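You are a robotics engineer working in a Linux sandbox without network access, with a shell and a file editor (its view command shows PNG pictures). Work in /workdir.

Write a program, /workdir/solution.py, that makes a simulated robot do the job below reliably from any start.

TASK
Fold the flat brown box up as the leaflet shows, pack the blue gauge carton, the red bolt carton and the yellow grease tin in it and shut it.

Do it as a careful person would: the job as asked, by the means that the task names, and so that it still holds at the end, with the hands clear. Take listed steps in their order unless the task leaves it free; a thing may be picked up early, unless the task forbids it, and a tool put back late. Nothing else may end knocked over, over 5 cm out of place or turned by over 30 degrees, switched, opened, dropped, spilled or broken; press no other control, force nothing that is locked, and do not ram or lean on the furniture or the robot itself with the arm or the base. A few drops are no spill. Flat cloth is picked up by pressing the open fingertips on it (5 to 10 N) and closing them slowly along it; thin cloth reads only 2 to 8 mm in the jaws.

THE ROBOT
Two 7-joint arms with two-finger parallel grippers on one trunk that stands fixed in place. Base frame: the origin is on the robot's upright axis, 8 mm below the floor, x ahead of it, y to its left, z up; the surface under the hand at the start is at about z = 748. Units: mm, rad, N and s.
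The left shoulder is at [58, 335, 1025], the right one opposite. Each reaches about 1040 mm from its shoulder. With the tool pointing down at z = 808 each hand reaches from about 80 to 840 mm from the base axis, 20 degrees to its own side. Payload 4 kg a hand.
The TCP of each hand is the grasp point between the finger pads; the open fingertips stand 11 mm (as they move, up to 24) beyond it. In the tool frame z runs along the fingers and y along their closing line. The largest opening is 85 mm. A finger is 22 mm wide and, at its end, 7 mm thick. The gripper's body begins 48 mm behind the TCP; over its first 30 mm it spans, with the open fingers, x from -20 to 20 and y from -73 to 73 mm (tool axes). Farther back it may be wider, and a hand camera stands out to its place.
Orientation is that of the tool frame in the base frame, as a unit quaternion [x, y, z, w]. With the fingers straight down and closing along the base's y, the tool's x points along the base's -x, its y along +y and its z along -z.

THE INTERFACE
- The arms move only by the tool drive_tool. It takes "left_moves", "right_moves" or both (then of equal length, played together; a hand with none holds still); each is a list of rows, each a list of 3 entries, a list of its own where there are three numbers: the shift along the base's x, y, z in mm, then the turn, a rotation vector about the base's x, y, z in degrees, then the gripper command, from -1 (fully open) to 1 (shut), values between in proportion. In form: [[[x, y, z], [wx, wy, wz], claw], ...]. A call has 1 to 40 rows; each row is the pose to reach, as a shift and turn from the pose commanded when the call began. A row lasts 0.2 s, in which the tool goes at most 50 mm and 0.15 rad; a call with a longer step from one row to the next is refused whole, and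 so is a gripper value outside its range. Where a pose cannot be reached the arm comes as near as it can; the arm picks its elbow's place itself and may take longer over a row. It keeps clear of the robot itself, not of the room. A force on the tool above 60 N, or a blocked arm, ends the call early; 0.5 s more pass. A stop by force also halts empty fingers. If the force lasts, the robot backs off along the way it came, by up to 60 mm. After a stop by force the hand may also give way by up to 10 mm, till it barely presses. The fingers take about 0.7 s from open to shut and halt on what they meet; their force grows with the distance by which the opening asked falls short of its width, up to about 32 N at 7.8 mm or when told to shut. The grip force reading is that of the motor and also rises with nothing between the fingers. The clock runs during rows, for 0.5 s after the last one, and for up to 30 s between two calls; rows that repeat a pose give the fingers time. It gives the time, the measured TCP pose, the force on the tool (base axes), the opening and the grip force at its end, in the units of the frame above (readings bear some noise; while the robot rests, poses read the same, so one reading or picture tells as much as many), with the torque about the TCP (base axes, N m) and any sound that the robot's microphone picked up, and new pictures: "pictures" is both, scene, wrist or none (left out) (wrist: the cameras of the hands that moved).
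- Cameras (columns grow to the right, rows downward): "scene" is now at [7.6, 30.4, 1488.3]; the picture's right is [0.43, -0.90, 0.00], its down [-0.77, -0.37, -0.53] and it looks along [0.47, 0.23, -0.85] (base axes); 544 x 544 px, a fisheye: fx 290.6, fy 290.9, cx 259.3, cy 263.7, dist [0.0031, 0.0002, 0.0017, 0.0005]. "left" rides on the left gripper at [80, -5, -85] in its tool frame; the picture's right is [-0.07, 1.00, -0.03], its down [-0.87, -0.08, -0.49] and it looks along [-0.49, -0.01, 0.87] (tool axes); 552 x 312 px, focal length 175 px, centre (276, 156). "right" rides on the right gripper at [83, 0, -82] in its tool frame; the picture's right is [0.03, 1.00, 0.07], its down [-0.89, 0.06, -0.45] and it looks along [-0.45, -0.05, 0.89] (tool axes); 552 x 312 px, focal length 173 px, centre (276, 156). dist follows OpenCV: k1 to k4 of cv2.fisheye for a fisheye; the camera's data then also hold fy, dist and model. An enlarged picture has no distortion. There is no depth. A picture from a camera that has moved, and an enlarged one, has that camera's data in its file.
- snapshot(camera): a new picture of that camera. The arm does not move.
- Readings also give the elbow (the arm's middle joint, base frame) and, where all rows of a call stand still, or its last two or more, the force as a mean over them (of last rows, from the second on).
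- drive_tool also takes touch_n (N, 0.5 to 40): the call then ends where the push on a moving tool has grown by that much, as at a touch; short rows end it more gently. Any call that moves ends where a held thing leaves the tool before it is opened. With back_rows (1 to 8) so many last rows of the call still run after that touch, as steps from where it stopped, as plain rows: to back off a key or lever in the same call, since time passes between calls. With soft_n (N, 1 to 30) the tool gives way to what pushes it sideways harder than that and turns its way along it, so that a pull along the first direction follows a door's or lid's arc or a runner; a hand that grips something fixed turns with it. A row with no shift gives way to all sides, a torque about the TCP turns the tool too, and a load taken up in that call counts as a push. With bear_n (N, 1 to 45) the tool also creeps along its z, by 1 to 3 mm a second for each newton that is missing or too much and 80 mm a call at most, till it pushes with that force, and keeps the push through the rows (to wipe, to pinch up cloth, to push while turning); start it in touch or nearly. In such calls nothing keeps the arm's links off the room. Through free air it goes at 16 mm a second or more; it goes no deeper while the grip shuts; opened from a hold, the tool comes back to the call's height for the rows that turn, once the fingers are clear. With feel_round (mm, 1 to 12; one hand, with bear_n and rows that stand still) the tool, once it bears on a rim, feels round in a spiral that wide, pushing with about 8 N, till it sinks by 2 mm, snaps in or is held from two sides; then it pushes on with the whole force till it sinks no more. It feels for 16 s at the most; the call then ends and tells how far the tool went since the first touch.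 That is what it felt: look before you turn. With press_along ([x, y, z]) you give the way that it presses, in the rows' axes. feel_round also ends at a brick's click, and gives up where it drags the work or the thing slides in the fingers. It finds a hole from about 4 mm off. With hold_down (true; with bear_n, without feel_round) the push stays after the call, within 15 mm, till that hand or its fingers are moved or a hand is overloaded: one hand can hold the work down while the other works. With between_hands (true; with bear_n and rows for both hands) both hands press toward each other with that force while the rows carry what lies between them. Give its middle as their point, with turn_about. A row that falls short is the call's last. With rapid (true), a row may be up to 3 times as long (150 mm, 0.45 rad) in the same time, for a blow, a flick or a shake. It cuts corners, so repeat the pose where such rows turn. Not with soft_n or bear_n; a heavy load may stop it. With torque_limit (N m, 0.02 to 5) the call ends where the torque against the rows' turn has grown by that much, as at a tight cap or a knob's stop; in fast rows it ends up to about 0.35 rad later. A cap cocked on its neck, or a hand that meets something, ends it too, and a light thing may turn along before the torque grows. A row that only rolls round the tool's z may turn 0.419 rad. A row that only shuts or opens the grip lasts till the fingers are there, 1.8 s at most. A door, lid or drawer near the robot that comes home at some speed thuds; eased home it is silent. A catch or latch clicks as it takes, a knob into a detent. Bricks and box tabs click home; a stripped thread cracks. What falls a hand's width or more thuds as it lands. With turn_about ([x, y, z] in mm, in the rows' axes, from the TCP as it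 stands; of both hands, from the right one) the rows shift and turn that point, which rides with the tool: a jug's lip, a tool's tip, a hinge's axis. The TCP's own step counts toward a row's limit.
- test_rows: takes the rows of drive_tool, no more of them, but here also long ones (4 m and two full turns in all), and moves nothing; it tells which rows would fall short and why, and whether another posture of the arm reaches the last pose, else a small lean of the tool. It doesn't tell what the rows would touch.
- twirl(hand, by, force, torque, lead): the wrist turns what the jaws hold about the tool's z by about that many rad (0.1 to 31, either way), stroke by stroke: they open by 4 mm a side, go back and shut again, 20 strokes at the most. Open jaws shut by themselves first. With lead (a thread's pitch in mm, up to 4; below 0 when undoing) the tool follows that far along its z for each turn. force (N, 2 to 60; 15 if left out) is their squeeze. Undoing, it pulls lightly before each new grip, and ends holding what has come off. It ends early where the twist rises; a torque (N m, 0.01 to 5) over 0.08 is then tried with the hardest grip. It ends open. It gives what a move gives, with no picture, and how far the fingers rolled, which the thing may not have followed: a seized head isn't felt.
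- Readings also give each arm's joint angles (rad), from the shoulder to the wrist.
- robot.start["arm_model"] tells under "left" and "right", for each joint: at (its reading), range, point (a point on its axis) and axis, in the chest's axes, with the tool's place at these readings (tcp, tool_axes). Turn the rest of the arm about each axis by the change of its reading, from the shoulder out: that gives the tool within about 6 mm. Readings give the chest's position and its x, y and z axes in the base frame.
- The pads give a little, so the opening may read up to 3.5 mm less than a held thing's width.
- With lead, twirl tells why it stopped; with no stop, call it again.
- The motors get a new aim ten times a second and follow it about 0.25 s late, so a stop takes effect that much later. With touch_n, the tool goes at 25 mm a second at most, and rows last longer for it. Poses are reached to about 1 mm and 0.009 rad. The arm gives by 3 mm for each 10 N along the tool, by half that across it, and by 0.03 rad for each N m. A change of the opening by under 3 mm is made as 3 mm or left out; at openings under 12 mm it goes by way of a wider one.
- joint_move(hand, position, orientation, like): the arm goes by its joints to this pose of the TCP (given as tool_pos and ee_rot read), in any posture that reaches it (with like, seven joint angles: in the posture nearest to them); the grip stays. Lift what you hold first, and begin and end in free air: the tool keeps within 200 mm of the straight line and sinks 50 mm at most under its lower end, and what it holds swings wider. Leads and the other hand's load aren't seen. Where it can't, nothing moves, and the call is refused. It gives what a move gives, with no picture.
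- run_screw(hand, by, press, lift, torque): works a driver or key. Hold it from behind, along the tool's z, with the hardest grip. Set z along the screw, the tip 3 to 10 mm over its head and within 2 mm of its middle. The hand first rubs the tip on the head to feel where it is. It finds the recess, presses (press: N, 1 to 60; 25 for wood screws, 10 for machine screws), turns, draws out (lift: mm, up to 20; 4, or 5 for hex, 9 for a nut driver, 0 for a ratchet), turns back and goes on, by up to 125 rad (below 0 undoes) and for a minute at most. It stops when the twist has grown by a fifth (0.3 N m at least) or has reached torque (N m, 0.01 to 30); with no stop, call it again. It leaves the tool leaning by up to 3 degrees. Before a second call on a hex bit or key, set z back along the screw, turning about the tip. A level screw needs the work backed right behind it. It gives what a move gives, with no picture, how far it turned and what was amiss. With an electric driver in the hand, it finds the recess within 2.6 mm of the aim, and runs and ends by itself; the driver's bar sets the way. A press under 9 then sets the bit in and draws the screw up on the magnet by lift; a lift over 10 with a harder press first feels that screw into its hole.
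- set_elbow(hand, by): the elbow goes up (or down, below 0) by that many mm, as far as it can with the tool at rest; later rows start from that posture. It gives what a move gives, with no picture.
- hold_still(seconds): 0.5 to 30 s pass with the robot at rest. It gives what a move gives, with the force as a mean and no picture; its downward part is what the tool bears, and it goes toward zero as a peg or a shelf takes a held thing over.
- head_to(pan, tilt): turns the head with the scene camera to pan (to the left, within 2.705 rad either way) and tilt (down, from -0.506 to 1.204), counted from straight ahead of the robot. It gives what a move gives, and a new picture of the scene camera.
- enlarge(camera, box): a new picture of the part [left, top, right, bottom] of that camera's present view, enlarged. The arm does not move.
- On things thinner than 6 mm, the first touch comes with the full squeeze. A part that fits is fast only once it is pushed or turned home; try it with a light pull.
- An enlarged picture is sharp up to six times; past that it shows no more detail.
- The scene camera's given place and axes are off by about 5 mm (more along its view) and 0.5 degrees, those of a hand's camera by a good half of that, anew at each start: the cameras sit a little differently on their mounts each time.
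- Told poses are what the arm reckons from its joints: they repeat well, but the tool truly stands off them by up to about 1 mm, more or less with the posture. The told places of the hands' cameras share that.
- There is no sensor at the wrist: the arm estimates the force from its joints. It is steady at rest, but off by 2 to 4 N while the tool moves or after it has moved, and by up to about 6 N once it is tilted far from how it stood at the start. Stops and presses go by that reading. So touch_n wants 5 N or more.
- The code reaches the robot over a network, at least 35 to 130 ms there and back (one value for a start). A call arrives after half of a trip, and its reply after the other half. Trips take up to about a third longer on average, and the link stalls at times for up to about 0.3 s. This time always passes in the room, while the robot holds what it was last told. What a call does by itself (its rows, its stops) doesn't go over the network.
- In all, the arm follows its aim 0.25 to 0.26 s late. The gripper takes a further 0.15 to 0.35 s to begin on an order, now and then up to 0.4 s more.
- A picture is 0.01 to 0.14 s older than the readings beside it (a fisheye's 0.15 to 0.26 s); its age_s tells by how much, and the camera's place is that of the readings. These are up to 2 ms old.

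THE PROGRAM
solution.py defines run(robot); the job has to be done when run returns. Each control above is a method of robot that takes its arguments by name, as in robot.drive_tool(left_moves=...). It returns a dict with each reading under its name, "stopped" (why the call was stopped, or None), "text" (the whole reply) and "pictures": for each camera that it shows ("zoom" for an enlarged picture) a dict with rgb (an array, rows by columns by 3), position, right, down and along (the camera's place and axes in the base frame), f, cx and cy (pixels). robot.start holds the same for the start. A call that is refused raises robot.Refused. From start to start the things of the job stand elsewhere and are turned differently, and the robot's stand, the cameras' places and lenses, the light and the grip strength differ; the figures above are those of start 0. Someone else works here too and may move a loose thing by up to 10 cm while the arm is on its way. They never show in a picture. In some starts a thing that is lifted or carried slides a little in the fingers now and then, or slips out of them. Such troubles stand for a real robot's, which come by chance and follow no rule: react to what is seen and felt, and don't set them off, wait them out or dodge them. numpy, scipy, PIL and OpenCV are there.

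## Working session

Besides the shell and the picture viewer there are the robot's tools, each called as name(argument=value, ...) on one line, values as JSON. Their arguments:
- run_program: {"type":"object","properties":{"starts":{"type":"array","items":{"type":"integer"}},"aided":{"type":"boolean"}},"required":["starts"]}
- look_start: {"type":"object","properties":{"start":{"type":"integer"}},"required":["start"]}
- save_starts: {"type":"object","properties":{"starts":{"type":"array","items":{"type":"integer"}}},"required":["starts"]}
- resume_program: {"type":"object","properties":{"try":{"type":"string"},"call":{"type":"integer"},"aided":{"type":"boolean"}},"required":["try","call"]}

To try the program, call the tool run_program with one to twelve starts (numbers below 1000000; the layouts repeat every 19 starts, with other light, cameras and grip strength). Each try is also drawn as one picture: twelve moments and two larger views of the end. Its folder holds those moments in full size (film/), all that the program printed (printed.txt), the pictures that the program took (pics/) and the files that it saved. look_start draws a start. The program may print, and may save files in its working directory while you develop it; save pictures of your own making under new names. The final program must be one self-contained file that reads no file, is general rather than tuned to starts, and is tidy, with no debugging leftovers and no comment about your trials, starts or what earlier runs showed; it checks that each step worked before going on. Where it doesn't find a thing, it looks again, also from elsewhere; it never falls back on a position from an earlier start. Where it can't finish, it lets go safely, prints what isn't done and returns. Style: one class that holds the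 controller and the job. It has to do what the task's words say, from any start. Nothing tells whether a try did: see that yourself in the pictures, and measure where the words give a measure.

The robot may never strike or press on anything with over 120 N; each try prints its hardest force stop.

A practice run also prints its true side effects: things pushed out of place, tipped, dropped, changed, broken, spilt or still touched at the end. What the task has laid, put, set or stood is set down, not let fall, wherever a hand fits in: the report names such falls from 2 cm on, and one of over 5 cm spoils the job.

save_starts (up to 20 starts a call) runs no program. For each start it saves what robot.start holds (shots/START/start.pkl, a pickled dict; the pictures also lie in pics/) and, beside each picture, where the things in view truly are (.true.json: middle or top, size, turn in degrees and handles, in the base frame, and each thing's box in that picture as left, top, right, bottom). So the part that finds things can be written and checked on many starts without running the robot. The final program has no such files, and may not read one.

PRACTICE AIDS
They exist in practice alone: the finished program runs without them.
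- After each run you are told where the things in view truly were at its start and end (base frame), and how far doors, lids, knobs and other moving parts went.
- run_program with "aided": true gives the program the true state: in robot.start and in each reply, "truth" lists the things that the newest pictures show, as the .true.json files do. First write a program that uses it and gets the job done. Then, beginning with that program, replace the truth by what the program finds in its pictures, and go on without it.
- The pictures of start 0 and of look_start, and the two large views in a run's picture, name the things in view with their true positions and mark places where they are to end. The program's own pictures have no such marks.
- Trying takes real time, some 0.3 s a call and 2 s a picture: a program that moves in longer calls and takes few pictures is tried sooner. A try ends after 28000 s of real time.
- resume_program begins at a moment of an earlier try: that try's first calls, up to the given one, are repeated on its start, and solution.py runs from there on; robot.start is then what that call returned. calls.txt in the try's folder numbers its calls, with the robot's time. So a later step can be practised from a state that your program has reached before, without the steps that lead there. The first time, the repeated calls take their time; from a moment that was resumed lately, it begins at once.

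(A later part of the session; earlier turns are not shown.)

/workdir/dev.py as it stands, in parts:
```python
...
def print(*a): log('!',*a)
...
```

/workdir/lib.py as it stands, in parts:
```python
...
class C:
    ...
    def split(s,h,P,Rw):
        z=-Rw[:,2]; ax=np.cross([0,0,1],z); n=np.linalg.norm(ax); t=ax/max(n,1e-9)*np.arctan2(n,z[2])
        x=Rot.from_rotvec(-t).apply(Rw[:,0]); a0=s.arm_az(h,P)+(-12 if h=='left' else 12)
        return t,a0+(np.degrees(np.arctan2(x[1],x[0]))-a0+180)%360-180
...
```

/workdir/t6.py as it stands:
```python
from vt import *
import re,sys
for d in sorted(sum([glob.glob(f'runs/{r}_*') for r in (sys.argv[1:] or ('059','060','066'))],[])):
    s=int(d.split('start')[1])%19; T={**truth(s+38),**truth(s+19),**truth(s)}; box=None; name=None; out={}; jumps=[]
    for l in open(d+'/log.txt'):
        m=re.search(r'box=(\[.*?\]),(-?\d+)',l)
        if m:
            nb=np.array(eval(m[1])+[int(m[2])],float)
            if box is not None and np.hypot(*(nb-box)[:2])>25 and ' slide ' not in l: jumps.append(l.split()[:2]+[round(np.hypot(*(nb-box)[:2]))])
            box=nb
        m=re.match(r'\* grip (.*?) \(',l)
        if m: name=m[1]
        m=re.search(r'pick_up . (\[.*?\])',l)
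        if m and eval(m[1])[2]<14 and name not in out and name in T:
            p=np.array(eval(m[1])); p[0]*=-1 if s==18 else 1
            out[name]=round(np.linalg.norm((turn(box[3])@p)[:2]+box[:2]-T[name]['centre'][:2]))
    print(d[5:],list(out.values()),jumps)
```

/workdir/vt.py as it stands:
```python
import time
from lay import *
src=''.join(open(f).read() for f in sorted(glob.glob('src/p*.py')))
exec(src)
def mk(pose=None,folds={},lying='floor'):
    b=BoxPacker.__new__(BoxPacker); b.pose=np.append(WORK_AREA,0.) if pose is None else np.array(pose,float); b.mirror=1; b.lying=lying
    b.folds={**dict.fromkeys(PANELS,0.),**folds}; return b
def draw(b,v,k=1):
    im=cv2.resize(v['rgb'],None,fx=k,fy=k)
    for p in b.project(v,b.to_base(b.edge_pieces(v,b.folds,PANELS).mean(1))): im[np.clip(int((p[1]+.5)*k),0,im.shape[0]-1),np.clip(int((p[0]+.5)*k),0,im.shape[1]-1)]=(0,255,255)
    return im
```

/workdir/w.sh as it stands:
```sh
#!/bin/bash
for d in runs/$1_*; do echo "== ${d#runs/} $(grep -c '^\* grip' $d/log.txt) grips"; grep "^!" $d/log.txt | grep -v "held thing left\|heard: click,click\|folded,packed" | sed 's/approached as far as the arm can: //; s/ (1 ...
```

run_program(starts=[38,42,43,44,45,48,51,52,53,54], aided=true)

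```text
start 38: the program ran to its end; ended at 956 s after 368 calls; force stops 0; side effects: none; picture: runs/068_start38/film.png
truly, at the start (base frame, mm): flat brown box middle [502.0, -74.0, 750.0], turned 54.0 degrees; blue gauge carton middle [757.0, -11.0, 759.0], turned 79.0 degrees; flat brown box inside top [501.0, -73.0, 751.0], turned 54.0 degrees; red bolt carton middle [714.0, 164.0, 757.0], turned -166.0 degrees; yellow grease tin middle [756.0, -99.0, 759.0], turned -109.0 degrees; flat brown box right back ear middle [488.0, 67.0, 750.0], turned to 0.0 degrees (shut 90.0, open 0.0); flat brown box right lid wing middle [407.0, 114.0, 750.0], turned to 0.0 degrees (shut 90.0, open 0.0); flat brown box right side middle [564.0, 10.0, 750.0], turned to -0.0 degrees (shut 90.0, open 0.0); flat brown box left front ear middle [518.0, -216.0, 750.0], turned to -0.0 degrees (shut 90.0, open 0.0); flat brown box left side middle [439.0, -159.0, 750.0], turned to 0.0 degrees (shut 90.0, open 0.0); flat brown box back wall middle [425.0, -18.0, 750.0], turned to -0.0 degrees (shut 90.0, open 0.0); flat brown box lid middle [353.0, 36.0, 750.0], turned to -0.0 degrees (shut 90.0, open 0.0); flat brown box lid flap middle [284.0, 87.0, 750.0], turned to -0.0 degrees (shut 90.0, open 0.0); flat brown box front wall middle [579.0, -131.0, 750.0], turned to -0.0 degrees (shut 90.0, open 0.0); flat brown box wall top middle [600.0, -147.0, 750.0], turned to -0.0 degrees (shut 90.0, open 0.0); flat brown box inner wall middle [621.0, -162.0, 750.0], turned to -0.0 degrees (shut 90.0, open 0.0)
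truly, at the end (base frame, mm): flat brown box middle [501.0, -51.0, 750.0], turned -2.0 degrees; flat brown box inside top [501.0, -50.0, 751.0], turned -2.0 degrees; red bolt carton middle [534.0, -26.0, 760.0], turned 178.0 degrees; yellow towel middle [435.0, 496.0, 773.0], its own corners [[457.0, 509.0, 751.0], [495.0, 569.0, 765.0], [479.0, 565.0, 807.0], [421.0, 341.0, 757.0]], 23% lying open; flat brown box wall top middle [499.0, -120.0, 797.0], turned to 82.1 degrees (shut 90.0, open 0.0); flat brown box front wall middle [499.0, -123.0, 774.0], turned to 89.4 degrees (shut 90.0, open 0.0); lantern handle middle [683.0, -539.0, 895.0], turned -129.0 degrees; flat brown box inner wall middle [499.0, -116.0, 775.0], turned to 97.0 degrees (shut 90.0, open 0.0); flat brown box lid flap middle [499.0, -111.0, 776.0], turned to 86.1 degrees (shut 90.0, open 0.0); lantern hood middle [683.0, -539.0, 850.0], turned -129.0 degrees; orange lantern middle [665.0, -525.0, 822.0], turned -129.0 degrees; red tray middle [701.0, -340.0, 763.0], turned -72.0 degrees; flat brown box left side middle [419.0, -49.0, 774.0], turned to 89.3 degrees (shut 90.0, open 0.0); flat brown box left lid wing middle [426.0, -45.0, 778.0], turned to 94.6 degrees (shut 90.0, open 0.0); flat brown box lid middle [501.0, -44.0, 796.0], turned to 93.5 degrees (shut 90.0, open 0.0); flat brown box back wall middle [503.0, 21.0, 774.0], turned to 87.4 degrees (shut 90.0, open 0.0)
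truly, parts that move: flat brown box right back ear turns from 90 (shut) to 0 (open) degrees: 0 at the start, -7.9 to 140.4 on the way, 89.5 at the end; flat brown box right lid wing turns from 90 (shut) to 0 (open) degrees: 0 at the start, 0 to 159 on the way, 94.2 at the end; flat brown box right side turns from 90 (shut) to 0 (open) degrees: -0 at the start, -0 to 138.3 on the way, 89.3 at the end; flat brown box left front ear turns from 90 (shut) to 0 (open) degrees: -0 at the start, -9.1 to 148.4 on the way, 89.6 at the end; flat brown box left side turns from 90 (shut) to 0 (open) degrees: 0 at the start, 0 to 138.8 on the way, 89.3 at the end; flat brown box back wall turns from 90 (shut) to 0 (open) degrees: -0 at the start, -0.5 to 90.5 on the way, 87.4 at the end; flat brown box lid turns from 90 (shut) to 0 (open) degrees: -0 at the start, -0.2 to 93.5 on the way, 93.5 at the end; flat brown box lid flap turns from 90 (shut) to 0 (open) degrees: -0 at the start, -2.6 to 95.6 on the way, 86.1 at the end

start 42: the program ran to its end; ended at 1025 s after 404 calls; force stops 0; side effects: none; picture: runs/068_start42/film.png
truly, at the start (base frame, mm): flat brown box middle [583.0, -22.0, 732.0], turned -9.0 degrees; blue gauge carton middle [533.0, -306.0, 741.0], turned 47.0 degrees; flat brown box inside top [584.0, -21.0, 733.0], turned -9.0 degrees; red bolt carton middle [808.0, 43.0, 739.0], turned 78.0 degrees; yellow grease tin middle [779.0, -119.0, 741.0], turned -121.0 degrees; flat brown box left back ear middle [494.0, 87.0, 732.0], turned to 0.0 degrees (shut 90.0, open 0.0); flat brown box left side middle [479.0, -6.0, 732.0], turned to -0.0 degrees (shut 90.0, open 0.0); flat brown box left lid wing middle [518.0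, 178.0, 732.0], turned to 0.0 degrees (shut 90.0, open 0.0); red tray middle [520.0, -437.0, 746.0], turned -82.0 degrees; flat brown box back wall middle [598.0, 72.0, 732.0], turned to -0.0 degrees (shut 90.0, open 0.0); flat brown box lid middle [611.0, 161.0, 732.0], turned to 0.0 degrees (shut 90.0, open 0.0); flat brown box inner wall middle [561.0, -169.0, 732.0], turned to 0.0 degrees (shut 90.0, open 0.0); flat brown box left front ear middle [465.0, -103.0, 732.0], turned to -0.0 degrees (shut 90.0, open 0.0); flat brown box wall top middle [565.0, -143.0, 732.0], turned to 0.0 degrees (shut 90.0, open 0.0); flat brown box lid flap middle [624.0, 245.0, 732.0], turned to 0.0 degrees (shut 90.0, open 0.0); flat brown box front wall middle [569.0, -116.0, 732.0], turned to -0.0 degrees (shut 90.0, open 0.0)
truly, at the end (base frame, mm): flat brown box middle [512.0, -44.0, 732.0], turned -14.0 degrees; blue gauge carton middle [484.0, -22.0, 744.0], turned -104.0 degrees; flat brown box inside top [512.0, -42.0, 733.0], turned -14.0 degrees; red bolt carton middle [550.0, -27.0, 742.0], turned 167.0 degrees; red tray middle [520.0, -437.0, 746.0], turned -82.0 degrees; yellow towel middle [584.0, 406.0, 755.0], its own corners [[609.0, 411.0, 733.0], [665.0, 455.0, 747.0], [648.0, 457.0, 789.0], [520.0, 265.0, 739.0]], 23% lying open; steel knurled nut middle [469.0, -678.0, 868.0], turned -133.0 degrees; flat brown box wall top middle [495.0, -110.0, 779.0], turned to 82.0 degrees (shut 90.0, open 0.0); flat brown box front wall middle [495.0, -113.0, 756.0], turned to 89.4 degrees (shut 90.0, open 0.0); flat brown box left front ear middle [444.0, -98.0, 756.0], turned to 89.6 degrees (shut 90.0, open 0.0); flat brown box inner wall middle [496.0, -106.0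, 757.0], turned to 97.0 degrees (shut 90.0, open 0.0); flat brown box lid flap middle [497.0, -102.0, 759.0], turned to 86.7 degrees (shut 90.0, open 0.0); lantern handle middle [440.0, -709.0, 877.0], turned -133.0 degrees; lantern hood middle [440.0, -709.0, 832.0], turned -133.0 degrees; steel knurled nut middle [411.0, -740.0, 868.0], turned -133.0 degrees; orange lantern middle [423.0, -693.0, 804.0], turned -133.0 degrees
truly, parts that move: flat brown box left back ear turns from 90 (shut) to 0 (open) degrees: 0 at the start, -7.4 to 142.6 on the way, 89.5 at the end; flat brown box left side turns from 90 (shut) to 0 (open) degrees: -0 at the start, -0 to 138 on the way, 89.2 at the end; flat brown box left lid wing turns from 90 (shut) to 0 (open) degrees: 0 at the start, 0 to 156.7 on the way, 92.9 at the end; flat brown box back wall turns from 90 (shut) to 0 (open) degrees: -0 at the start, -0.4 to 90.6 on the way, 87.3 at the end; flat brown box lid turns from 90 (shut) to 0 (open) degrees: 0 at the start, -0.6 to 92.9 on the way, 92.9 at the end; flat brown box inner wall turns from 90 (shut) to 0 (open) degrees: 0 at the start, 0 to 107.4 on the way, 97 at the end; flat brown box left front ear turns from 90 (shut) to 0 (open) degrees: -0 at the start, -7.4 to 146.4 on the way, 89.6 at the end; flat brown box wall top turns from 90 (shut) to 0 (open) degrees: 0 at the start, 0 to 97 on the way, 82 at the end

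start 43: the program ran to its end; ended at 937 s after 371 calls; force stops 0; side effects: none; picture: runs/068_start43/film.png
truly, at the start (base frame, mm): flat brown box middle [443.0, 21.0, 737.0], turned -5.0 degrees; blue gauge carton middle [602.0, 150.0, 745.0], turned 166.0 degrees; flat brown box inside top [443.0, 22.0, 738.0], turned -5.0 degrees; red bolt carton middle [627.0, 244.0, 746.0], turned -40.0 degrees; yellow grease tin middle [667.0, -22.0, 746.0], turned 161.0 degrees; flat brown box right front ear middle [540.0, -85.0, 737.0], turned to -0.0 degrees (shut 90.0, open 0.0); flat brown box inner wall middle [431.0, -128.0, 737.0], turned to 0.0 degrees (shut 90.0, open 0.0); flat brown box wall top middle [433.0, -101.0, 737.0], turned to -0.0 degrees (shut 90.0, open 0.0); flat brown box front wall middle [435.0, -74.0, 737.0], turned to -0.0 degrees (shut 90.0, open 0.0); steel knurled nut middle [639.0, -424.0, 873.0], turned -68.0 degrees; flat brown box lid flap middle [466.0, 290.0, 737.0], turned to 0.0 degrees (shut 90.0, open 0.0); flat brown box lid middle [459.0, 205.0, 737.0], turned to -0.0 degrees (shut 90.0, open 0.0); red tray middle [659.0, -299.0, 750.0], turned -84.0 degrees; flat brown box right side middle [548.0, 12.0, 737.0], turned to -0.0 degrees (shut 90.0, open 0.0); flat brown box right lid wing middle [553.0, 200.0, 737.0], turned to 0.0 degrees (shut 90.0, open 0.0); flat brown box left lid wing middle [364.0, 216.0, 737.0], turned to 0.0 degrees (shut 90.0, open 0.0)
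truly, at the end (base frame, mm): flat brown box middle [452.0, -4.0, 737.0], turned 5.0 degrees; flat brown box inside top [452.0, -2.0, 738.0], turned 5.0 degrees; red bolt carton middle [481.0, 22.0, 749.0], turned 5.0 degrees; yellow grease tin middle [485.0, -26.0, 749.0], turned 105.0 degrees; lantern handle middle [655.0, -464.0, 882.0], turned -68.0 degrees; yellow towel middle [347.0, 560.0, 760.0], its own corners [[368.0, 573.0, 738.0], [407.0, 633.0, 752.0], [390.0, 629.0, 794.0], [333.0, 406.0, 744.0]], 23% lying open; lantern hood middle [655.0, -464.0, 837.0], turned -68.0 degrees; orange lantern middle [633.0, -473.0, 809.0], turned -68.0 degrees; red tray middle [659.0, -299.0, 750.0], turned -84.0 degrees; flat brown box wall top middle [458.0, -72.0, 785.0], turned to 80.5 degrees (shut 90.0, open 0.0); flat brown box front wall middle [458.0, -75.0, 761.0], turned to 89.5 degrees (shut 90.0, open 0.0); flat brown box back wall middle [445.0, 69.0, 761.0], turned to 87.4 degrees (shut 90.0, open 0.0); flat brown box inner wall middle [457.0, -68.0, 762.0], turned to 98.5 degrees (shut 90.0, open 0.0); flat brown box left back ear middle [391.0, 60.0, 761.0], turned to 89.4 degrees (shut 90.0, open 0.0); flat brown box lid flap middle [457.0, -64.0, 763.0], turned to 86.3 degrees (shut 90.0, open 0.0); flat brown box lid middle [451.0, 3.0, 783.0], turned to 93.3 degrees (shut 90.0, open 0.0)
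truly, parts that move: flat brown box right front ear turns from 90 (shut) to 0 (open) degrees: -0 at the start, -7.5 to 139.8 on the way, 89.6 at the end; flat brown box inner wall turns from 90 (shut) to 0 (open) degrees: 0 at the start, 0 to 108.4 on the way, 98.5 at the end; flat brown box wall top turns from 90 (shut) to 0 (open) degrees: -0 at the start, -0 to 97.3 on the way, 80.5 at the end; flat brown box front wall turns from 90 (shut) to 0 (open) degrees: -0 at the start, -0 to 90.5 on the way, 89.5 at the end; flat brown box lid flap turns from 90 (shut) to 0 (open) degrees: 0 at the start, -1.7 to 103.4 on the way, 86.3 at the end; flat brown box lid turns from 90 (shut) to 0 (open) degrees: -0 at the start, -0.5 to 93.3 on the way, 93.3 at the end; flat brown box right side turns from 90 (shut) to 0 (open) degrees: -0 at the start, -0 to 138.1 on the way, 89.3 at the end; flat brown box right lid wing turns from 90 (shut) to 0 (open) degrees: 0 at the start, 0 to 157.5 on the way, 93.8 at the end

start 44: the program ran to its end; ended at 902 s after 358 calls; force stops 0; side effects: none; picture: runs/068_start44/film.png
truly, at the start (base frame, mm): flat brown box middle [506.0, 34.0, 749.0], turned -4.0 degrees; blue gauge carton middle [639.0, -211.0, 757.0], turned -26.0 degrees; flat brown box inside top [506.0, 36.0, 750.0], turned -4.0 degrees; red bolt carton middle [703.0, 180.0, 757.0], turned 89.0 degrees; yellow grease tin middle [685.0, -47.0, 758.0], turned 107.0 degrees; steel knurled nut middle [499.0, -515.0, 885.0], turned -103.0 degrees; flat brown box lid middle [518.0, 219.0, 749.0], turned to 0.0 degrees (shut 90.0, open 0.0); flat brown box back wall middle [512.0, 130.0, 749.0], turned to -0.0 degrees (shut 90.0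, open 0.0); flat brown box inner wall middle [496.0, -114.0, 749.0], turned to 0.0 degrees (shut 90.0, open 0.0); red tray middle [558.0, -392.0, 763.0], turned -124.0 degrees; flat brown box left lid wing middle [424.0, 229.0, 749.0], turned to 0.0 degrees (shut 90.0, open 0.0); flat brown box right lid wing middle [613.0, 216.0, 749.0], turned to 0.0 degrees (shut 90.0, open 0.0); flat brown box left back ear middle [407.0, 136.0, 749.0], turned to 0.0 degrees (shut 90.0, open 0.0); flat brown box wall top middle [497.0, -87.0, 749.0], turned to 0.0 degrees (shut 90.0, open 0.0); flat brown box lid flap middle [524.0, 305.0, 749.0], turned to 0.0 degrees (shut 90.0, open 0.0); flat brown box right back ear middle [617.0, 122.0, 749.0], turned to 0.0 degrees (shut 90.0, open 0.0)
truly, at the end (base frame, mm): flat brown box middle [495.0, -9.0, 749.0], turned -5.0 degrees; flat brown box inside top [495.0, -8.0, 750.0], turned -5.0 degrees; red bolt carton middle [531.0, 15.0, 760.0], turned 175.0 degrees; yellow grease tin middle [524.0, -35.0, 761.0], turned 37.0 degrees; steel knurled nut middle [499.0, -515.0, 885.0], turned -103.0 degrees; lantern handle middle [489.0, -557.0, 894.0], turned -103.0 degrees; lantern hood middle [489.0, -557.0, 849.0], turned -103.0 degrees; steel knurled nut middle [479.0, -599.0, 885.0], turned -103.0 degrees; yellow towel middle [537.0, 481.0, 772.0], its own corners [[562.0, 487.0, 750.0], [616.0, 533.0, 764.0], [599.0, 535.0, 806.0], [479.0, 337.0, 755.0]], 23% lying open; orange lantern middle [467.0, -552.0, 821.0], turned -103.0 degrees; red tray middle [558.0, -392.0, 763.0], turned -124.0 degrees; flat brown box wall top middle [489.0, -78.0, 796.0], turned to 82.5 degrees (shut 90.0, open 0.0); flat brown box front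 wall middle [489.0, -81.0, 772.0], turned to 89.4 degrees (shut 90.0, open 0.0); flat brown box inner wall middle [490.0, -74.0, 773.0], turned to 96.6 degrees (shut 90.0, open 0.0); flat brown box lid flap middle [490.0, -69.0, 776.0], turned to 86.7 degrees (shut 90.0, open 0.0); flat brown box back wall middle [501.0, 63.0, 772.0], turned to 87.3 degrees (shut 90.0, open 0.0)
truly, parts that move: flat brown box lid turns from 90 (shut) to 0 (open) degrees: 0 at the start, 0 to 92.9 on the way, 92.9 at the end; flat brown box back wall turns from 90 (shut) to 0 (open) degrees: -0 at the start, -0.7 to 90.5 on the way, 87.3 at the end; flat brown box inner wall turns from 90 (shut) to 0 (open) degrees: 0 at the start, 0 to 107.5 on the way, 96.6 at the end; flat brown box left lid wing turns from 90 (shut) to 0 (open) degrees: 0 at the start, 0 to 156.5 on the way, 92.6 at the end; flat brown box right lid wing turns from 90 (shut) to 0 (open) degrees: 0 at the start, 0 to 154.8 on the way, 91.6 at the end; flat brown box left back ear turns from 90 (shut) to 0 (open) degrees: 0 at the start, -8.3 to 143.7 on the way, 89.5 at the end; flat brown box wall top turns from 90 (shut) to 0 (open) degrees: 0 at the start, 0 to 98.5 on the way, 82.5 at the end; flat brown box lid flap turns from 90 (shut) to 0 (open) degrees: 0 at the start, -3.1 to 104.1 on the way, 86.7 at the end

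start 45: the program ran to its end; ended at 922 s after 362 calls; force stops 0; side effects: none; picture: runs/068_start45/film.png
truly, at the start (base frame, mm): flat brown box middle [470.0, -140.0, 736.0], turned 18.0 degrees; blue gauge carton middle [660.0, 12.0, 744.0], turned 5.0 degrees; flat brown box inside top [469.0, -138.0, 737.0], turned 18.0 degrees; red bolt carton middle [670.0, -109.0, 743.0], turned 99.0 degrees; yellow grease tin middle [635.0, 140.0, 745.0], turned -152.0 degrees; flat brown box inner wall middle [514.0, -282.0, 736.0], turned to 0.0 degrees (shut 90.0, open 0.0); flat brown box wall top middle [506.0, -257.0, 736.0], turned to -0.0 degrees (shut 90.0, open 0.0); flat brown box front wall middle [498.0, -231.0, 736.0], turned to -0.0 degrees (shut 90.0, open 0.0); flat brown box right front ear middle [599.0, -201.0, 736.0], turned to -0.0 degrees (shut 90.0, open 0.0); red tray middle [644.0, -400.0, 749.0], turned -94.0 degrees; flat brown box left front ear middle [399.0, -265.0, 736.0], turned to -0.0 degrees (shut 90.0, open 0.0); steel knurled nut middle [576.0, -565.0, 872.0], turned -16.0 degrees; lantern handle middle [617.0, -577.0, 881.0], turned -16.0 degrees; flat brown box right side middle [570.0, -108.0, 736.0], turned to -0.0 degrees (shut 90.0, open 0.0); lantern hood middle [617.0, -577.0, 836.0], turned -16.0 degrees; flat brown box lid flap middle [388.0, 118.0, 736.0], turned to 0.0 degrees (shut 90.0, open 0.0)
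truly, at the end (base frame, mm): flat brown box middle [441.0, -70.0, 736.0], turned -2.0 degrees; blue gauge carton middle [410.0, -52.0, 747.0], turned -93.0 degrees; flat brown box inside top [441.0, -68.0, 737.0], turned -2.0 degrees; red bolt carton middle [477.0, -45.0, 746.0], turned -3.0 degrees; yellow grease tin middle [472.0, -95.0, 748.0], turned 131.0 degrees; yellow towel middle [353.0, 482.0, 759.0], its own corners [[375.0, 494.0, 737.0], [414.0, 553.0, 751.0], [397.0, 550.0, 793.0], [337.0, 327.0, 742.0]], 23% lying open; flat brown box wall top middle [438.0, -139.0, 783.0], turned to 80.5 degrees (shut 90.0, open 0.0); flat brown box front wall middle [438.0, -142.0, 759.0], turned to 89.5 degrees (shut 90.0, open 0.0); flat brown box inner wall middle [438.0, -135.0, 761.0], turned to 98.5 degrees (shut 90.0, open 0.0); flat brown box lid flap middle [438.0, -130.0, 763.0], turned to 86.6 degrees (shut 90.0, open 0.0); lantern hood middle [617.0, -577.0, 836.0], turned -16.0 degrees; red tray middle [644.0, -400.0, 749.0], turned -94.0 degrees; flat brown box lid middle [441.0, -63.0, 782.0], turned to 93.0 degrees (shut 90.0, open 0.0); orange lantern middle [611.0, -599.0, 808.0], turned -16.0 degrees; flat brown box left lid wing middle [365.0, -63.0, 764.0], turned to 93.4 degrees (shut 90.0, open 0.0); flat brown box left side middle [359.0, -67.0, 759.0], turned to 89.2 degrees (shut 90.0, open 0.0)
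truly, parts that move: flat brown box inner wall turns from 90 (shut) to 0 (open) degrees: 0 at the start, 0 to 109.2 on the way, 98.5 at the end; flat brown box wall top turns from 90 (shut) to 0 (open) degrees: -0 at the start, -0 to 97.5 on the way, 80.5 at the end; flat brown box front wall turns from 90 (shut) to 0 (open) degrees: -0 at the start, -0 to 90.3 on the way, 89.5 at the end; flat brown box right front ear turns from 90 (shut) to 0 (open) degrees: -0 at the start, -7.3 to 141.1 on the way, 89.6 at the end; flat brown box left front ear turns from 90 (shut) to 0 (open) degrees: -0 at the start, -10.7 to 147 on the way, 89.6 at the end; flat brown box right side turns from 90 (shut) to 0 (open) degrees: -0 at the start, -0 to 138 on the way, 89.2 at the end; flat brown box lid flap turns from 90 (shut) to 0 (open) degrees: 0 at the start, -2.1 to 106.4 on the way, 86.6 at the end; flat brown box left side turns from 90 (shut) to 0 (open) degrees: -0 at the start, -0 to 139.6 on the way, 89.2 at the end

start 48: the program ran to its end; ended at 936 s after 362 calls; force stops 0; side effects: none; picture: runs/068_start48/film.png
truly, at the start (base frame, mm): flat brown box middle [495.0, -21.0, 732.0], turned 20.0 degrees; blue gauge carton middle [734.0, 43.0, 740.0], turned -145.0 degrees; flat brown box inside top [495.0, -19.0, 734.0], turned 20.0 degrees; red bolt carton middle [710.0, 134.0, 741.0], turned -64.0 degrees; yellow grease tin middle [642.0, 334.0, 740.0], turned 26.0 degrees; flat brown box lid flap middle [404.0, 234.0, 732.0], turned to 0.0 degrees (shut 90.0, open 0.0); flat brown box left side middle [396.0, -56.0, 732.0], turned to 0.0 degrees (shut 90.0, open 0.0); flat brown box left front ear middle [429.0, -148.0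, 732.0], turned to -0.0 degrees (shut 90.0, open 0.0); flat brown box front wall middle [527.0, -111.0, 732.0], turned to -0.0 degrees (shut 90.0, open 0.0); flat brown box right lid wing middle [521.0, 188.0, 732.0], turned to 0.0 degrees (shut 90.0, open 0.0); flat brown box wall top middle [537.0, -136.0, 732.0], turned to -0.0 degrees (shut 90.0, open 0.0); flat brown box inner wall middle [545.0, -161.0, 732.0], turned to 0.0 degrees (shut 90.0, open 0.0); flat brown box left back ear middle [365.0, 33.0, 732.0], turned to 0.0 degrees (shut 90.0, open 0.0); flat brown box back wall middle [463.0, 69.0, 732.0], turned to -0.0 degrees (shut 90.0, open 0.0); yellow towel middle [413.0, 586.0, 755.0], its own corners [[435.0, 598.0, 733.0], [475.0, 657.0, 748.0], [458.0, 654.0, 789.0], [396.0, 432.0, 739.0]], 23% lying open; flat brown box lid middle [433.0, 153.0, 732.0], turned to 0.0 degrees (shut 90.0, open 0.0)
truly, at the end (base frame, mm): flat brown box middle [501.0, 19.0, 732.0], turned -2.0 degrees; flat brown box inside top [501.0, 20.0, 734.0], turned -2.0 degrees; yellow grease tin middle [531.0, -7.0, 743.0], turned -67.0 degrees; yellow towel middle [413.0, 586.0, 755.0], its own corners [[435.0, 598.0, 733.0], [475.0, 657.0, 748.0], [458.0, 654.0, 789.0], [396.0, 432.0, 739.0]], 23% lying open; lantern handle middle [689.0, -432.0, 878.0], turned -55.0 degrees; red tray middle [589.0, -265.0, 746.0], turned -143.0 degrees; lantern hood middle [689.0, -432.0, 832.0], turned -55.0 degrees; orange lantern middle [670.0, -445.0, 804.0], turned -55.0 degrees; flat brown box back wall middle [504.0, 91.0, 756.0], turned to 87.3 degrees (shut 90.0, open 0.0); flat brown box wall top middle [498.0, -50.0, 780.0], turned to 82.5 degrees (shut 90.0, open 0.0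); flat brown box right back ear middle [559.0, 85.0, 756.0], turned to 89.5 degrees (shut 90.0, open 0.0); flat brown box front wall middle [498.0, -53.0, 756.0], turned to 89.4 degrees (shut 90.0, open 0.0); flat brown box inner wall middle [498.0, -46.0, 757.0], turned to 96.5 degrees (shut 90.0, open 0.0); flat brown box lid flap middle [498.0, -41.0, 759.0], turned to 86.5 degrees (shut 90.0, open 0.0); flat brown box left lid wing middle [425.0, 26.0, 761.0], turned to 93.4 degrees (shut 90.0, open 0.0); flat brown box lid middle [501.0, 26.0, 779.0], turned to 93.1 degrees (shut 90.0, open 0.0)
truly, parts that move: flat brown box lid flap turns from 90 (shut) to 0 (open) degrees: 0 at the start, -1.6 to 112.7 on the way, 86.5 at the end; flat brown box left side turns from 90 (shut) to 0 (open) degrees: 0 at the start, 0 to 139.2 on the way, 89.2 at the end; flat brown box left front ear turns from 90 (shut) to 0 (open) degrees: -0 at the start, -10 to 149 on the way, 89.6 at the end; flat brown box front wall turns from 90 (shut) to 0 (open) degrees: -0 at the start, -0 to 90.5 on the way, 89.4 at the end; flat brown box right lid wing turns from 90 (shut) to 0 (open) degrees: 0 at the start, 0 to 157.3 on the way, 93.2 at the end; flat brown box wall top turns from 90 (shut) to 0 (open) degrees: -0 at the start, -0 to 97.5 on the way, 82.5 at the end; flat brown box inner wall turns from 90 (shut) to 0 (open) degrees: 0 at the start, 0 to 106.6 on the way, 96.5 at the end; flat brown box left back ear turns from 90 (shut) to 0 (open) degrees: 0 at the start, -9.9 to 142.4 on the way, 89.5 at the end

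start 51: the program ran to its end; ended at 44 s after 18 calls; force stops 0; side effects: none; picture: runs/068_start51/film.png
truly, at the start (base frame, mm): flat brown box middle [634.0, 48.0, 745.0], turned 2.0 degrees; blue gauge carton middle [805.0, 53.0, 753.0], turned 90.0 degrees; flat brown box inside top [634.0, 50.0, 746.0], turned 2.0 degrees; red bolt carton middle [684.0, -208.0, 753.0], turned -9.0 degrees; yellow grease tin middle [840.0, 213.0, 753.0], turned 11.0 degrees; flat brown box left front ear middle [533.0, -54.0, 745.0], turned to -0.0 degrees (shut 90.0, open 0.0); flat brown box inner wall middle [641.0, -100.0, 745.0], turned to 0.0 degrees (shut 90.0, open 0.0); flat brown box wall top middle [639.0, -74.0, 745.0], turned to -0.0 degrees (shut 90.0, open 0.0); flat brown box front wall middle [638.0, -47.0, 745.0], turned to -0.0 degrees (shut 90.0, open 0.0); red tray middle [556.0, -294.0, 759.0], turned -54.0 degrees; flat brown box left side middle [529.0, 44.0, 745.0], turned to -0.0 degrees (shut 90.0, open 0.0); flat brown box left lid wing middle [532.0, 232.0, 745.0], turned to 0.0 degrees (shut 90.0, open 0.0); flat brown box left back ear middle [525.0, 138.0, 745.0], turned to 0.0 degrees (shut 90.0, open 0.0); flat brown box right front ear middle [743.0, -45.0, 745.0], turned to -0.0 degrees (shut 90.0, open 0.0); flat brown box lid middle [626.0, 233.0, 745.0], turned to -0.0 degrees (shut 90.0, open 0.0); flat brown box lid flap middle [623.0, 319.0, 745.0], turned to 0.0 degrees (shut 90.0, open 0.0)
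truly, at the end (base frame, mm): flat brown box middle [634.0, 48.0, 745.0], turned 2.0 degrees; blue gauge carton middle [805.0, 53.0, 753.0], turned 90.0 degrees; flat brown box inside top [634.0, 50.0, 746.0], turned 2.0 degrees; red bolt carton middle [684.0, -208.0, 753.0], turned -9.0 degrees; yellow grease tin middle [840.0, 213.0, 753.0], turned 11.0 degrees; lantern handle middle [522.0, -535.0, 890.0], turned -128.0 degrees; steel knurled nut middle [495.0, -569.0, 881.0], turned -128.0 degrees; lantern hood middle [522.0, -535.0, 845.0], turned -128.0 degrees; orange lantern middle [504.0, -521.0, 817.0], turned -128.0 degrees; red tray middle [556.0, -294.0, 759.0], turned -54.0 degrees; flat brown box left lid wing middle [532.0, 232.0, 745.0], turned to 0.0 degrees (shut 90.0, open 0.0); flat brown box lid flap middle [623.0, 319.0, 745.0], turned to -0.0 degrees (shut 90.0, open 0.0); corroded battery middle [402.0, -668.0, 796.0], turned -161.0 degrees; flat brown box left back ear middle [525.0, 138.0, 745.0], turned to 0.0 degrees (shut 90.0, open 0.0); flat brown box lid middle [626.0, 233.0, 745.0], turned to 0.0 degrees (shut 90.0, open 0.0); yellow towel middle [670.0, 564.0, 768.0], its own corners [[695.0, 567.0, 746.0], [754.0, 607.0, 760.0], [737.0, 610.0, 802.0], [597.0, 427.0, 752.0]], 23% lying open
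truly, parts that move: flat brown box left front ear turns from 90 (shut) to 0 (open) degrees: -0 at the start, -0 to -0 on the way, -0 at the end; flat brown box inner wall turns from 90 (shut) to 0 (open) degrees: 0 at the start, 0 to 0 on the way, 0 at the end; flat brown box wall top turns from 90 (shut) to 0 (open) degrees: -0 at the start, -0 to -0 on the way, 0 at the end; flat brown box front wall turns from 90 (shut) to 0 (open) degrees: -0 at the start, -0 to -0 on the way, -0 at the end; flat brown box left side turns from 90 (shut) to 0 (open) degrees: -0 at the start, -0 to -0 on the way, -0 at the end; flat brown box left lid wing turns from 90 (shut) to 0 (open) degrees: 0 at the start, 0 to 0 on the way, 0 at the end; flat brown box left back ear turns from 90 (shut) to 0 (open) degrees: 0 at the start, 0 to 0 on the way, 0 at the end; flat brown box right front ear turns from 90 (shut) to 0 (open) degrees: -0 at the start, -0 to -0 on the way, -0 at the end

start 52: the program ran to its end; ended at 955 s after 372 calls; force stops 0; side effects: none; picture: runs/068_start52/film.png
truly, at the start (base frame, mm): flat brown box middle [543.0, 37.0, 739.0], turned 10.0 degrees; blue gauge carton middle [806.0, 73.0, 747.0], turned -6.0 degrees; flat brown box inside top [542.0, 39.0, 741.0], turned 10.0 degrees; red bolt carton middle [583.0, -221.0, 746.0], turned 129.0 degrees; yellow grease tin middle [819.0, 156.0, 748.0], turned 174.0 degrees; flat brown box lid middle [510.0, 220.0, 739.0], turned to 0.0 degrees (shut 90.0, open 0.0); flat brown box lid flap middle [495.0, 304.0, 739.0], turned to 0.0 degrees (shut 90.0, open 0.0); flat brown box left lid wing middle [416.0, 206.0, 739.0], turned to 0.0 degrees (shut 90.0, open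 0.0); flat brown box back wall middle [526.0, 131.0, 739.0], turned to 0.0 degrees (shut 90.0, open 0.0); flat brown box right lid wing middle [603.0, 239.0, 739.0], turned to 0.0 degrees (shut 90.0, open 0.0); flat brown box inner wall middle [569.0, -109.0, 739.0], turned to 0.0 degrees (shut 90.0, open 0.0); flat brown box left back ear middle [423.0, 112.0, 739.0], turned to 0.0 degrees (shut 90.0, open 0.0); red tray middle [501.0, -351.0, 753.0], turned -146.0 degrees; flat brown box left front ear middle [457.0, -77.0, 739.0], turned to -0.0 degrees (shut 90.0, open 0.0); flat brown box wall top middle [564.0, -83.0, 739.0], turned to 0.0 degrees (shut 90.0, open 0.0); flat brown box right back ear middle [629.0, 149.0, 739.0], turned to 0.0 degrees (shut 90.0, open 0.0)
truly, at the end (base frame, mm): flat brown box middle [541.0, 1.0, 739.0], turned -3.0 degrees; flat brown box inside top [541.0, 2.0, 741.0], turned -3.0 degrees; yellow grease tin middle [568.0, -26.0, 751.0], turned 96.0 degrees; steel knurled nut middle [502.0, -565.0, 875.0], turned -52.0 degrees; red tray middle [501.0, -351.0, 753.0], turned -146.0 degrees; lantern handle middle [529.0, -599.0, 885.0], turned -52.0 degrees; lantern hood middle [529.0, -599.0, 839.0], turned -52.0 degrees; yellow towel middle [613.0, 499.0, 762.0], its own corners [[638.0, 503.0, 740.0], [696.0, 545.0, 755.0], [679.0, 548.0, 796.0], [545.0, 360.0, 746.0]], 23% lying open; orange lantern middle [511.0, -613.0, 811.0], turned -52.0 degrees; flat brown box wall top middle [538.0, -68.0, 787.0], turned to 83.8 degrees (shut 90.0, open 0.0); flat brown box front wall middle [537.0, -71.0, 763.0], turned to 89.4 degrees (shut 90.0, open 0.0); flat brown box back wall middle [545.0, 73.0, 763.0], turned to 87.4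 degrees (shut 90.0, open 0.0); flat brown box inner wall middle [538.0, -64.0, 764.0], turned to 95.2 degrees (shut 90.0, open 0.0); flat brown box lid flap middle [538.0, -59.0, 764.0], turned to 85.9 degrees (shut 90.0, open 0.0); corroded battery middle [450.0, -730.0, 791.0], turned -109.0 degrees; flat brown box left lid wing middle [465.0, 9.0, 767.0], turned to 92.4 degrees (shut 90.0, open 0.0)
truly, parts that move: flat brown box lid turns from 90 (shut) to 0 (open) degrees: 0 at the start, -0.3 to 93.8 on the way, 93.8 at the end; flat brown box lid flap turns from 90 (shut) to 0 (open) degrees: 0 at the start, -1.2 to 99.3 on the way, 85.9 at the end; flat brown box left lid wing turns from 90 (shut) to 0 (open) degrees: 0 at the start, 0 to 155.2 on the way, 92.4 at the end; flat brown box back wall turns from 90 (shut) to 0 (open) degrees: 0 at the start, -0.1 to 90.5 on the way, 87.4 at the end; flat brown box right lid wing turns from 90 (shut) to 0 (open) degrees: 0 at the start, 0 to 155.1 on the way, 92.3 at the end; flat brown box inner wall turns from 90 (shut) to 0 (open) degrees: 0 at the start, 0 to 106.4 on the way, 95.2 at the end; flat brown box left back ear turns from 90 (shut) to 0 (open) degrees: 0 at the start, -6 to 143.5 on the way, 89.4 at the end; flat brown box left front ear turns from 90 (shut) to 0 (open) degrees: -0 at the start, -6 to 145.7 on the way, 89.6 at the end

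start 53: the program ran to its end; ended at 918 s after 359 calls; force stops 0; side effects: none; picture: runs/068_start53/film.png
truly, at the start (base frame, mm): flat brown box middle [424.0, 11.0, 745.0], turned -22.0 degrees; blue gauge carton middle [640.0, 225.0, 754.0], turned -51.0 degrees; flat brown box inside top [424.0, 13.0, 746.0], turned -22.0 degrees; red bolt carton middle [628.0, -128.0, 753.0], turned -57.0 degrees; yellow grease tin middle [690.0, 77.0, 754.0], turned -76.0 degrees; flat brown box lid middle [493.0, 183.0, 745.0], turned to -0.0 degrees (shut 90.0, open 0.0); flat brown box lid flap middle [524.0, 262.0, 745.0], turned to 0.0 degrees (shut 90.0, open 0.0); flat brown box left lid wing middle [406.0, 221.0, 745.0], turned to 0.0 degrees (shut 90.0, open 0.0); flat brown box right lid wing middle [582.0, 150.0, 745.0], turned to 0.0 degrees (shut 90.0, open 0.0); flat brown box right front ear middle [485.0, -119.0, 745.0], turned to -0.0 degrees (shut 90.0, open 0.0); flat brown box back wall middle [459.0, 99.0, 745.0], turned to -0.0 degrees (shut 90.0, open 0.0); red tray middle [556.0, -280.0, 757.0], turned -71.0 degrees; steel knurled nut middle [512.0, -434.0, 881.0], turned -9.0 degrees; lantern handle middle [555.0, -440.0, 890.0], turned -9.0 degrees; flat brown box left back ear middle [361.0, 138.0, 745.0], turned to 0.0 degrees (shut 90.0, open 0.0); flat brown box right back ear middle [556.0, 60.0, 745.0], turned to 0.0 degrees (shut 90.0, open 0.0)
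truly, at the end (base frame, mm): flat brown box middle [444.0, 12.0, 745.0], turned -1.0 degrees; flat brown box inside top [444.0, 14.0, 746.0], turned -1.0 degrees; yellow grease tin middle [476.0, -14.0, 757.0], turned -152.0 degrees; steel knurled nut middle [512.0, -434.0, 881.0], turned -9.0 degrees; lantern handle middle [555.0, -440.0, 890.0], turned -9.0 degrees; lantern hood middle [555.0, -440.0, 845.0], turned -9.0 degrees; orange lantern middle [551.0, -463.0, 817.0], turned -9.0 degrees; yellow towel middle [326.0, 554.0, 768.0], its own corners [[348.0, 567.0, 746.0], [386.0, 628.0, 760.0], [369.0, 624.0, 802.0], [314.0, 399.0, 752.0]], 23% lying open; red tray middle [556.0, -280.0, 757.0], turned -71.0 degrees; flat brown box back wall middle [445.0, 85.0, 768.0], turned to 87.3 degrees (shut 90.0, open 0.0); corroded battery middle [563.0, -639.0, 796.0], turned -28.0 degrees; flat brown box wall top middle [443.0, -57.0, 792.0], turned to 80.8 degrees (shut 90.0, open 0.0); flat brown box front wall middle [443.0, -60.0, 768.0], turned to 89.5 degrees (shut 90.0, open 0.0); flat brown box inner wall middle [443.0, -53.0, 770.0], turned to 98.2 degrees (shut 90.0, open 0.0); flat brown box lid flap middle [443.0, -48.0, 772.0], turned to 86.5 degrees (shut 90.0, open 0.0); flat brown box lid middle [444.0, 19.0, 791.0], turned to 93.1 degrees (shut 90.0, open 0.0)
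truly, parts that move: flat brown box lid turns from 90 (shut) to 0 (open) degrees: -0 at the start, -0.7 to 93.1 on the way, 93.1 at the end; flat brown box lid flap turns from 90 (shut) to 0 (open) degrees: 0 at the start, -1.8 to 114.3 on the way, 86.5 at the end; flat brown box left lid wing turns from 90 (shut) to 0 (open) degrees: 0 at the start, 0 to 152 on the way, 90.7 at the end; flat brown box right lid wing turns from 90 (shut) to 0 (open) degrees: 0 at the start, 0 to 159.8 on the way, 95.1 at the end; flat brown box right front ear turns from 90 (shut) to 0 (open) degrees: -0 at the start, -8.3 to 139.4 on the way, 89.6 at the end; flat brown box back wall turns from 90 (shut) to 0 (open) degrees: -0 at the start, -0.5 to 90.6 on the way, 87.3 at the end; flat brown box left back ear turns from 90 (shut) to 0 (open) degrees: 0 at the start, -9.6 to 142.8 on the way, 89.5 at the end; flat brown box right back ear turns from 90 (shut) to 0 (open) degrees: 0 at the start, -8.2 to 141.9 on the way, 89.5 at the end

start 54: the program ran to its end; ended at 996 s after 398 calls; force stops 0; side effects: none; picture: runs/068_start54/film.png
truly, at the start (base frame, mm): flat brown box middle [551.0, 86.0, 751.0], turned -7.0 degrees; blue gauge carton middle [756.0, -86.0, 759.0], turned 86.0 degrees; flat brown box inside top [551.0, 88.0, 752.0], turned -7.0 degrees; red bolt carton middle [720.0, 2.0, 759.0], turned -129.0 degrees; yellow grease tin middle [618.0, -154.0, 758.0], turned 0.0 degrees; red tray middle [534.0, -345.0, 765.0], turned -90.0 degrees; steel knurled nut middle [525.0, -524.0, 887.0], turned -78.0 degrees; flat brown box inner wall middle [534.0, -61.0, 751.0], turned to 0.0 degrees (shut 90.0, open 0.0); flat brown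 box left back ear middle [458.0, 193.0, 751.0], turned to 0.0 degrees (shut 90.0, open 0.0); flat brown box left side middle [447.0, 99.0, 751.0], turned to -0.0 degrees (shut 90.0, open 0.0); flat brown box wall top middle [537.0, -35.0, 751.0], turned to 0.0 degrees (shut 90.0, open 0.0); lantern handle middle [534.0, -566.0, 896.0], turned -78.0 degrees; lantern hood middle [534.0, -566.0, 851.0], turned -78.0 degrees; flat brown box back wall middle [563.0, 181.0, 751.0], turned to 0.0 degrees (shut 90.0, open 0.0); flat brown box front wall middle [540.0, -8.0, 751.0], turned to -0.0 degrees (shut 90.0, open 0.0); flat brown box left lid wing middle [479.0, 284.0, 751.0], turned to 0.0 degrees (shut 90.0, open 0.0)
truly, at the end (base frame, mm): flat brown box middle [502.0, 19.0, 751.0], turned -7.0 degrees; blue gauge carton middle [470.0, 38.0, 762.0], turned 82.0 degrees; flat brown box inside top [502.0, 21.0, 752.0], turned -7.0 degrees; red bolt carton middle [538.0, 42.0, 762.0], turned 173.0 degrees; yellow grease tin middle [529.0, -8.0, 761.0], turned -112.0 degrees; steel knurled nut middle [525.0, -524.0, 887.0], turned -78.0 degrees; lantern handle middle [534.0, -566.0, 896.0], turned -78.0 degrees; red tray middle [534.0, -345.0, 765.0], turned -90.0 degrees; lantern hood middle [534.0, -566.0, 851.0], turned -78.0 degrees; yellow towel middle [492.0, 521.0, 774.0], its own corners [[515.0, 530.0, 752.0], [563.0, 583.0, 766.0], [546.0, 582.0, 808.0], [452.0, 371.0, 758.0]], 23% lying open; orange lantern middle [511.0, -571.0, 823.0], turned -78.0 degrees; flat brown box left back ear middle [456.0, 94.0, 775.0], turned to 89.4 degrees (shut 90.0, open 0.0); flat brown box back wall middle [511.0, 91.0, 774.0], turned to 88.5 degrees (shut 90.0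, open 0.0); flat brown box wall top middle [493.0, -48.0, 798.0], turned to 80.1 degrees (shut 90.0, open 0.0); flat brown box left front ear middle [441.0, -42.0, 775.0], turned to 89.6 degrees (shut 90.0, open 0.0); flat brown box front wall middle [493.0, -52.0, 774.0], turned to 89.5 degrees (shut 90.0, open 0.0)
truly, parts that move: flat brown box inner wall turns from 90 (shut) to 0 (open) degrees: 0 at the start, 0 to 110.3 on the way, 98.9 at the end; flat brown box left back ear turns from 90 (shut) to 0 (open) degrees: 0 at the start, -7.8 to 144.8 on the way, 89.4 at the end; flat brown box left side turns from 90 (shut) to 0 (open) degrees: -0 at the start, -0 to 138.2 on the way, 89.1 at the end; flat brown box wall top turns from 90 (shut) to 0 (open) degrees: 0 at the start, 0 to 97.9 on the way, 80.1 at the end; flat brown box back wall turns from 90 (shut) to 0 (open) degrees: 0 at the start, -0.8 to 90.6 on the way, 88.5 at the end; flat brown box front wall turns from 90 (shut) to 0 (open) degrees: -0 at the start, -0 to 90.6 on the way, 89.5 at the end; flat brown box left lid wing turns from 90 (shut) to 0 (open) degrees: 0 at the start, 0 to 157.4 on the way, 92.8 at the end; flat brown box lid flap turns from 90 (shut) to 0 (open) degrees: 0 at the start, -1.3 to 110 on the way, 88.4 at the end
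```

```bash
cd /workdir && ./w.sh 068; python3 t6.py 068 | tr '\n' ' '; cut -c1-150 runs/068_start51/log.txt | head -22; echo; grep -h -B3 "set_down" runs/068*/log.txt | grep "^\* .* track" | python3 -c "
import sys,re,numpy as np
a=np.array([eval(re.search(r'(\[.*\])',l)[1])+[float(l.split()[-1])] for l in sys.stdin]); print(len(a),np.abs(a).max(0))"
```

```text
== 068_start38 3 grips
      2 ! bring it over the tray: not yet done
== 068_start42 4 grips
== 068_start43 3 grips
== 068_start44 3 grips
== 068_start45 3 grips
== 068_start48 3 grips
== 068_start51 0 grips
      1 ! TXT 8 fly right hand out of reach,row 8 (row 8: joint 4 at its end; short by 29.0 mm and 0.0 rad)
      1 ! TXT 9 fly right hand out of reach,row 1 (row 1: joint 4 at its end; short by 6.0 mm and 0.0 rad)
      1 ! measure the blank: the right hand did not get to its place
      1 ! TXT 11 fly right hand out of reach,row 2 (row 2: joint 4 at its end; short by 22.0 mm and 0.017 rad)
      1 ! TXT 12 fly right hand out of reach,row 1 (row 1: joint 4 at its end; short by 5.0 mm and 0.0 rad)
      1 ! measure the blank: the right hand did not get to its place
      1 ! TXT 14 fly right hand out of reach,row 2 (row 2: joint 4 at its end; short by 18.0 mm and 0.017 rad)
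      1 ! TXT 15 fly right hand out of reach,row 1 (row 1: joint 4 at its end; short by 7.0 mm and 0.017 rad)
      1 ! measure the blank: the right hand did not get to its place
      1 ! Gave up: could not measure the blank. Not done: lay the blank out,raise the sides,fold the ears in,roll and lock the front wall,raise the back wall,fold the lid's flap 
== 068_start52 3 grips
      1 ! take the lid by its flap: not yet done
== 068_start53 3 grips
== 068_start54 6 grips
      2 ! pack the blue gauge carton: the blue gauge carton is not where it was
      1 ! TXT 270 fly right hand out of reach,row 9 (row 9: joint 4 at its end; short by 9.0 mm and 0.035 rad)
      1 ! TXT 271 fly right hand out of reach,row 1 (row 1: joint 4 at its end; short by 5.0 mm and 0.017 rad)
      1 ! TXT 276 fly right hand out of reach,row 1 (row 1: joint 4 at its end; short by 22.0 mm and 0.0 rad)
068_start38 [2, 2, 3] [] 068_start42 [5, 3, 3] [] 068_start43 [8, 2, 58] [] 068_start44 [0, 4, 53] [] 068_start45 [2, 5, 4] [] 068_start48 [5, 3, 3] [] 068_start51 [] [] 068_start52 [2, 2, 1] [] 068_start53 [7, 64, 7] [] 068_start54 [3, 4, 3] [] # lay_out call 0 t 0.0
  1 fly l [-120.2,368.7,234.4] F [1,1,0] [0,0,0] w 85.3  box=[634,48,745],2,0  [-18,9,-13,107,2,63,4]
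  2 fly r [-120.5,-368.2,234.2] F [0,1,0] [2,0,0] w 85.3    [-6,8,0,108,0,63,7]
  fit [637.0,46.0,745.0,2.8] 0.33
  fit [637.0,46.0,745.0,2.8] 0.33
  fit [637.0,46.0,745.0,2.7] 0.33
  fit [631.9,45.3,751.7,2.7] 0.4
* goal [548.0,16.0,751.7,-12.0] from [631.9,45.3,751.7,2.7]
  6 fly r [-0.2,-0.1,35.4] F [0,0,0] [2,1,0] w 0.0    [31,64,-4,40,3,74,-32]
  7 feel_bench r [0.2,-0.2,-5.8] F [-1,-1,1] [2,1,0] w 0.0   STOP 
! TXT 8 fly right hand out of reach,approached as far as the arm can: row 8 (row 8: joint 4 at its end (1 is at the shoulder); short by 29.0 mm and 0.
  8 fly r [-6.1,24.4,199.8] F [0,-1,0] [2,1,0] w 85.3    [35,69,50,2,-49,108,-31]
! TXT 9 fly right hand out of reach,approached as far as the arm can: row 1 (row 1: joint 4 at its end (1 is at the shoulder); short by 6.0 mm and 0.0
  9 fly r [-6.0,27.5,197.4] F [0,-1,0] [2,1,0] w 85.3    [35,70,50,1,-49,108,-32]
  fit [638.7,47.1,743.3,2.8] 0.36
  fit [638.7,47.1,743.3,2.8] 0.36
* 10 track [4.7,-0.9,-0.2] 0.8
! measure the blank: the right hand did not get to its place
! TXT 11 fly right hand out of reach,approached as far as the arm can: row 2 (row 2: joint 4 at its end (1 is at the shoulder); short by 22.0 mm and 0
  11 fly r [-5.7,29.4,196.4] F [0,-1,0] [2,1,0] w 85.3    [36,70,50,1,-50,108,-32]
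! TXT 12 fly right hand out of reach,approached as far as the arm can: row 1 (row 1: joint 4 at its end (1 is at the shoulder); short by 5.0 mm and 0.
  12 fly r [-5.7,32.1,195.1] F [0,0,-1] [2,1,0] w 85.3    [36,70,50,1,-50,107,-32]

27 [3.1 3.5 1.2 1.6]
```

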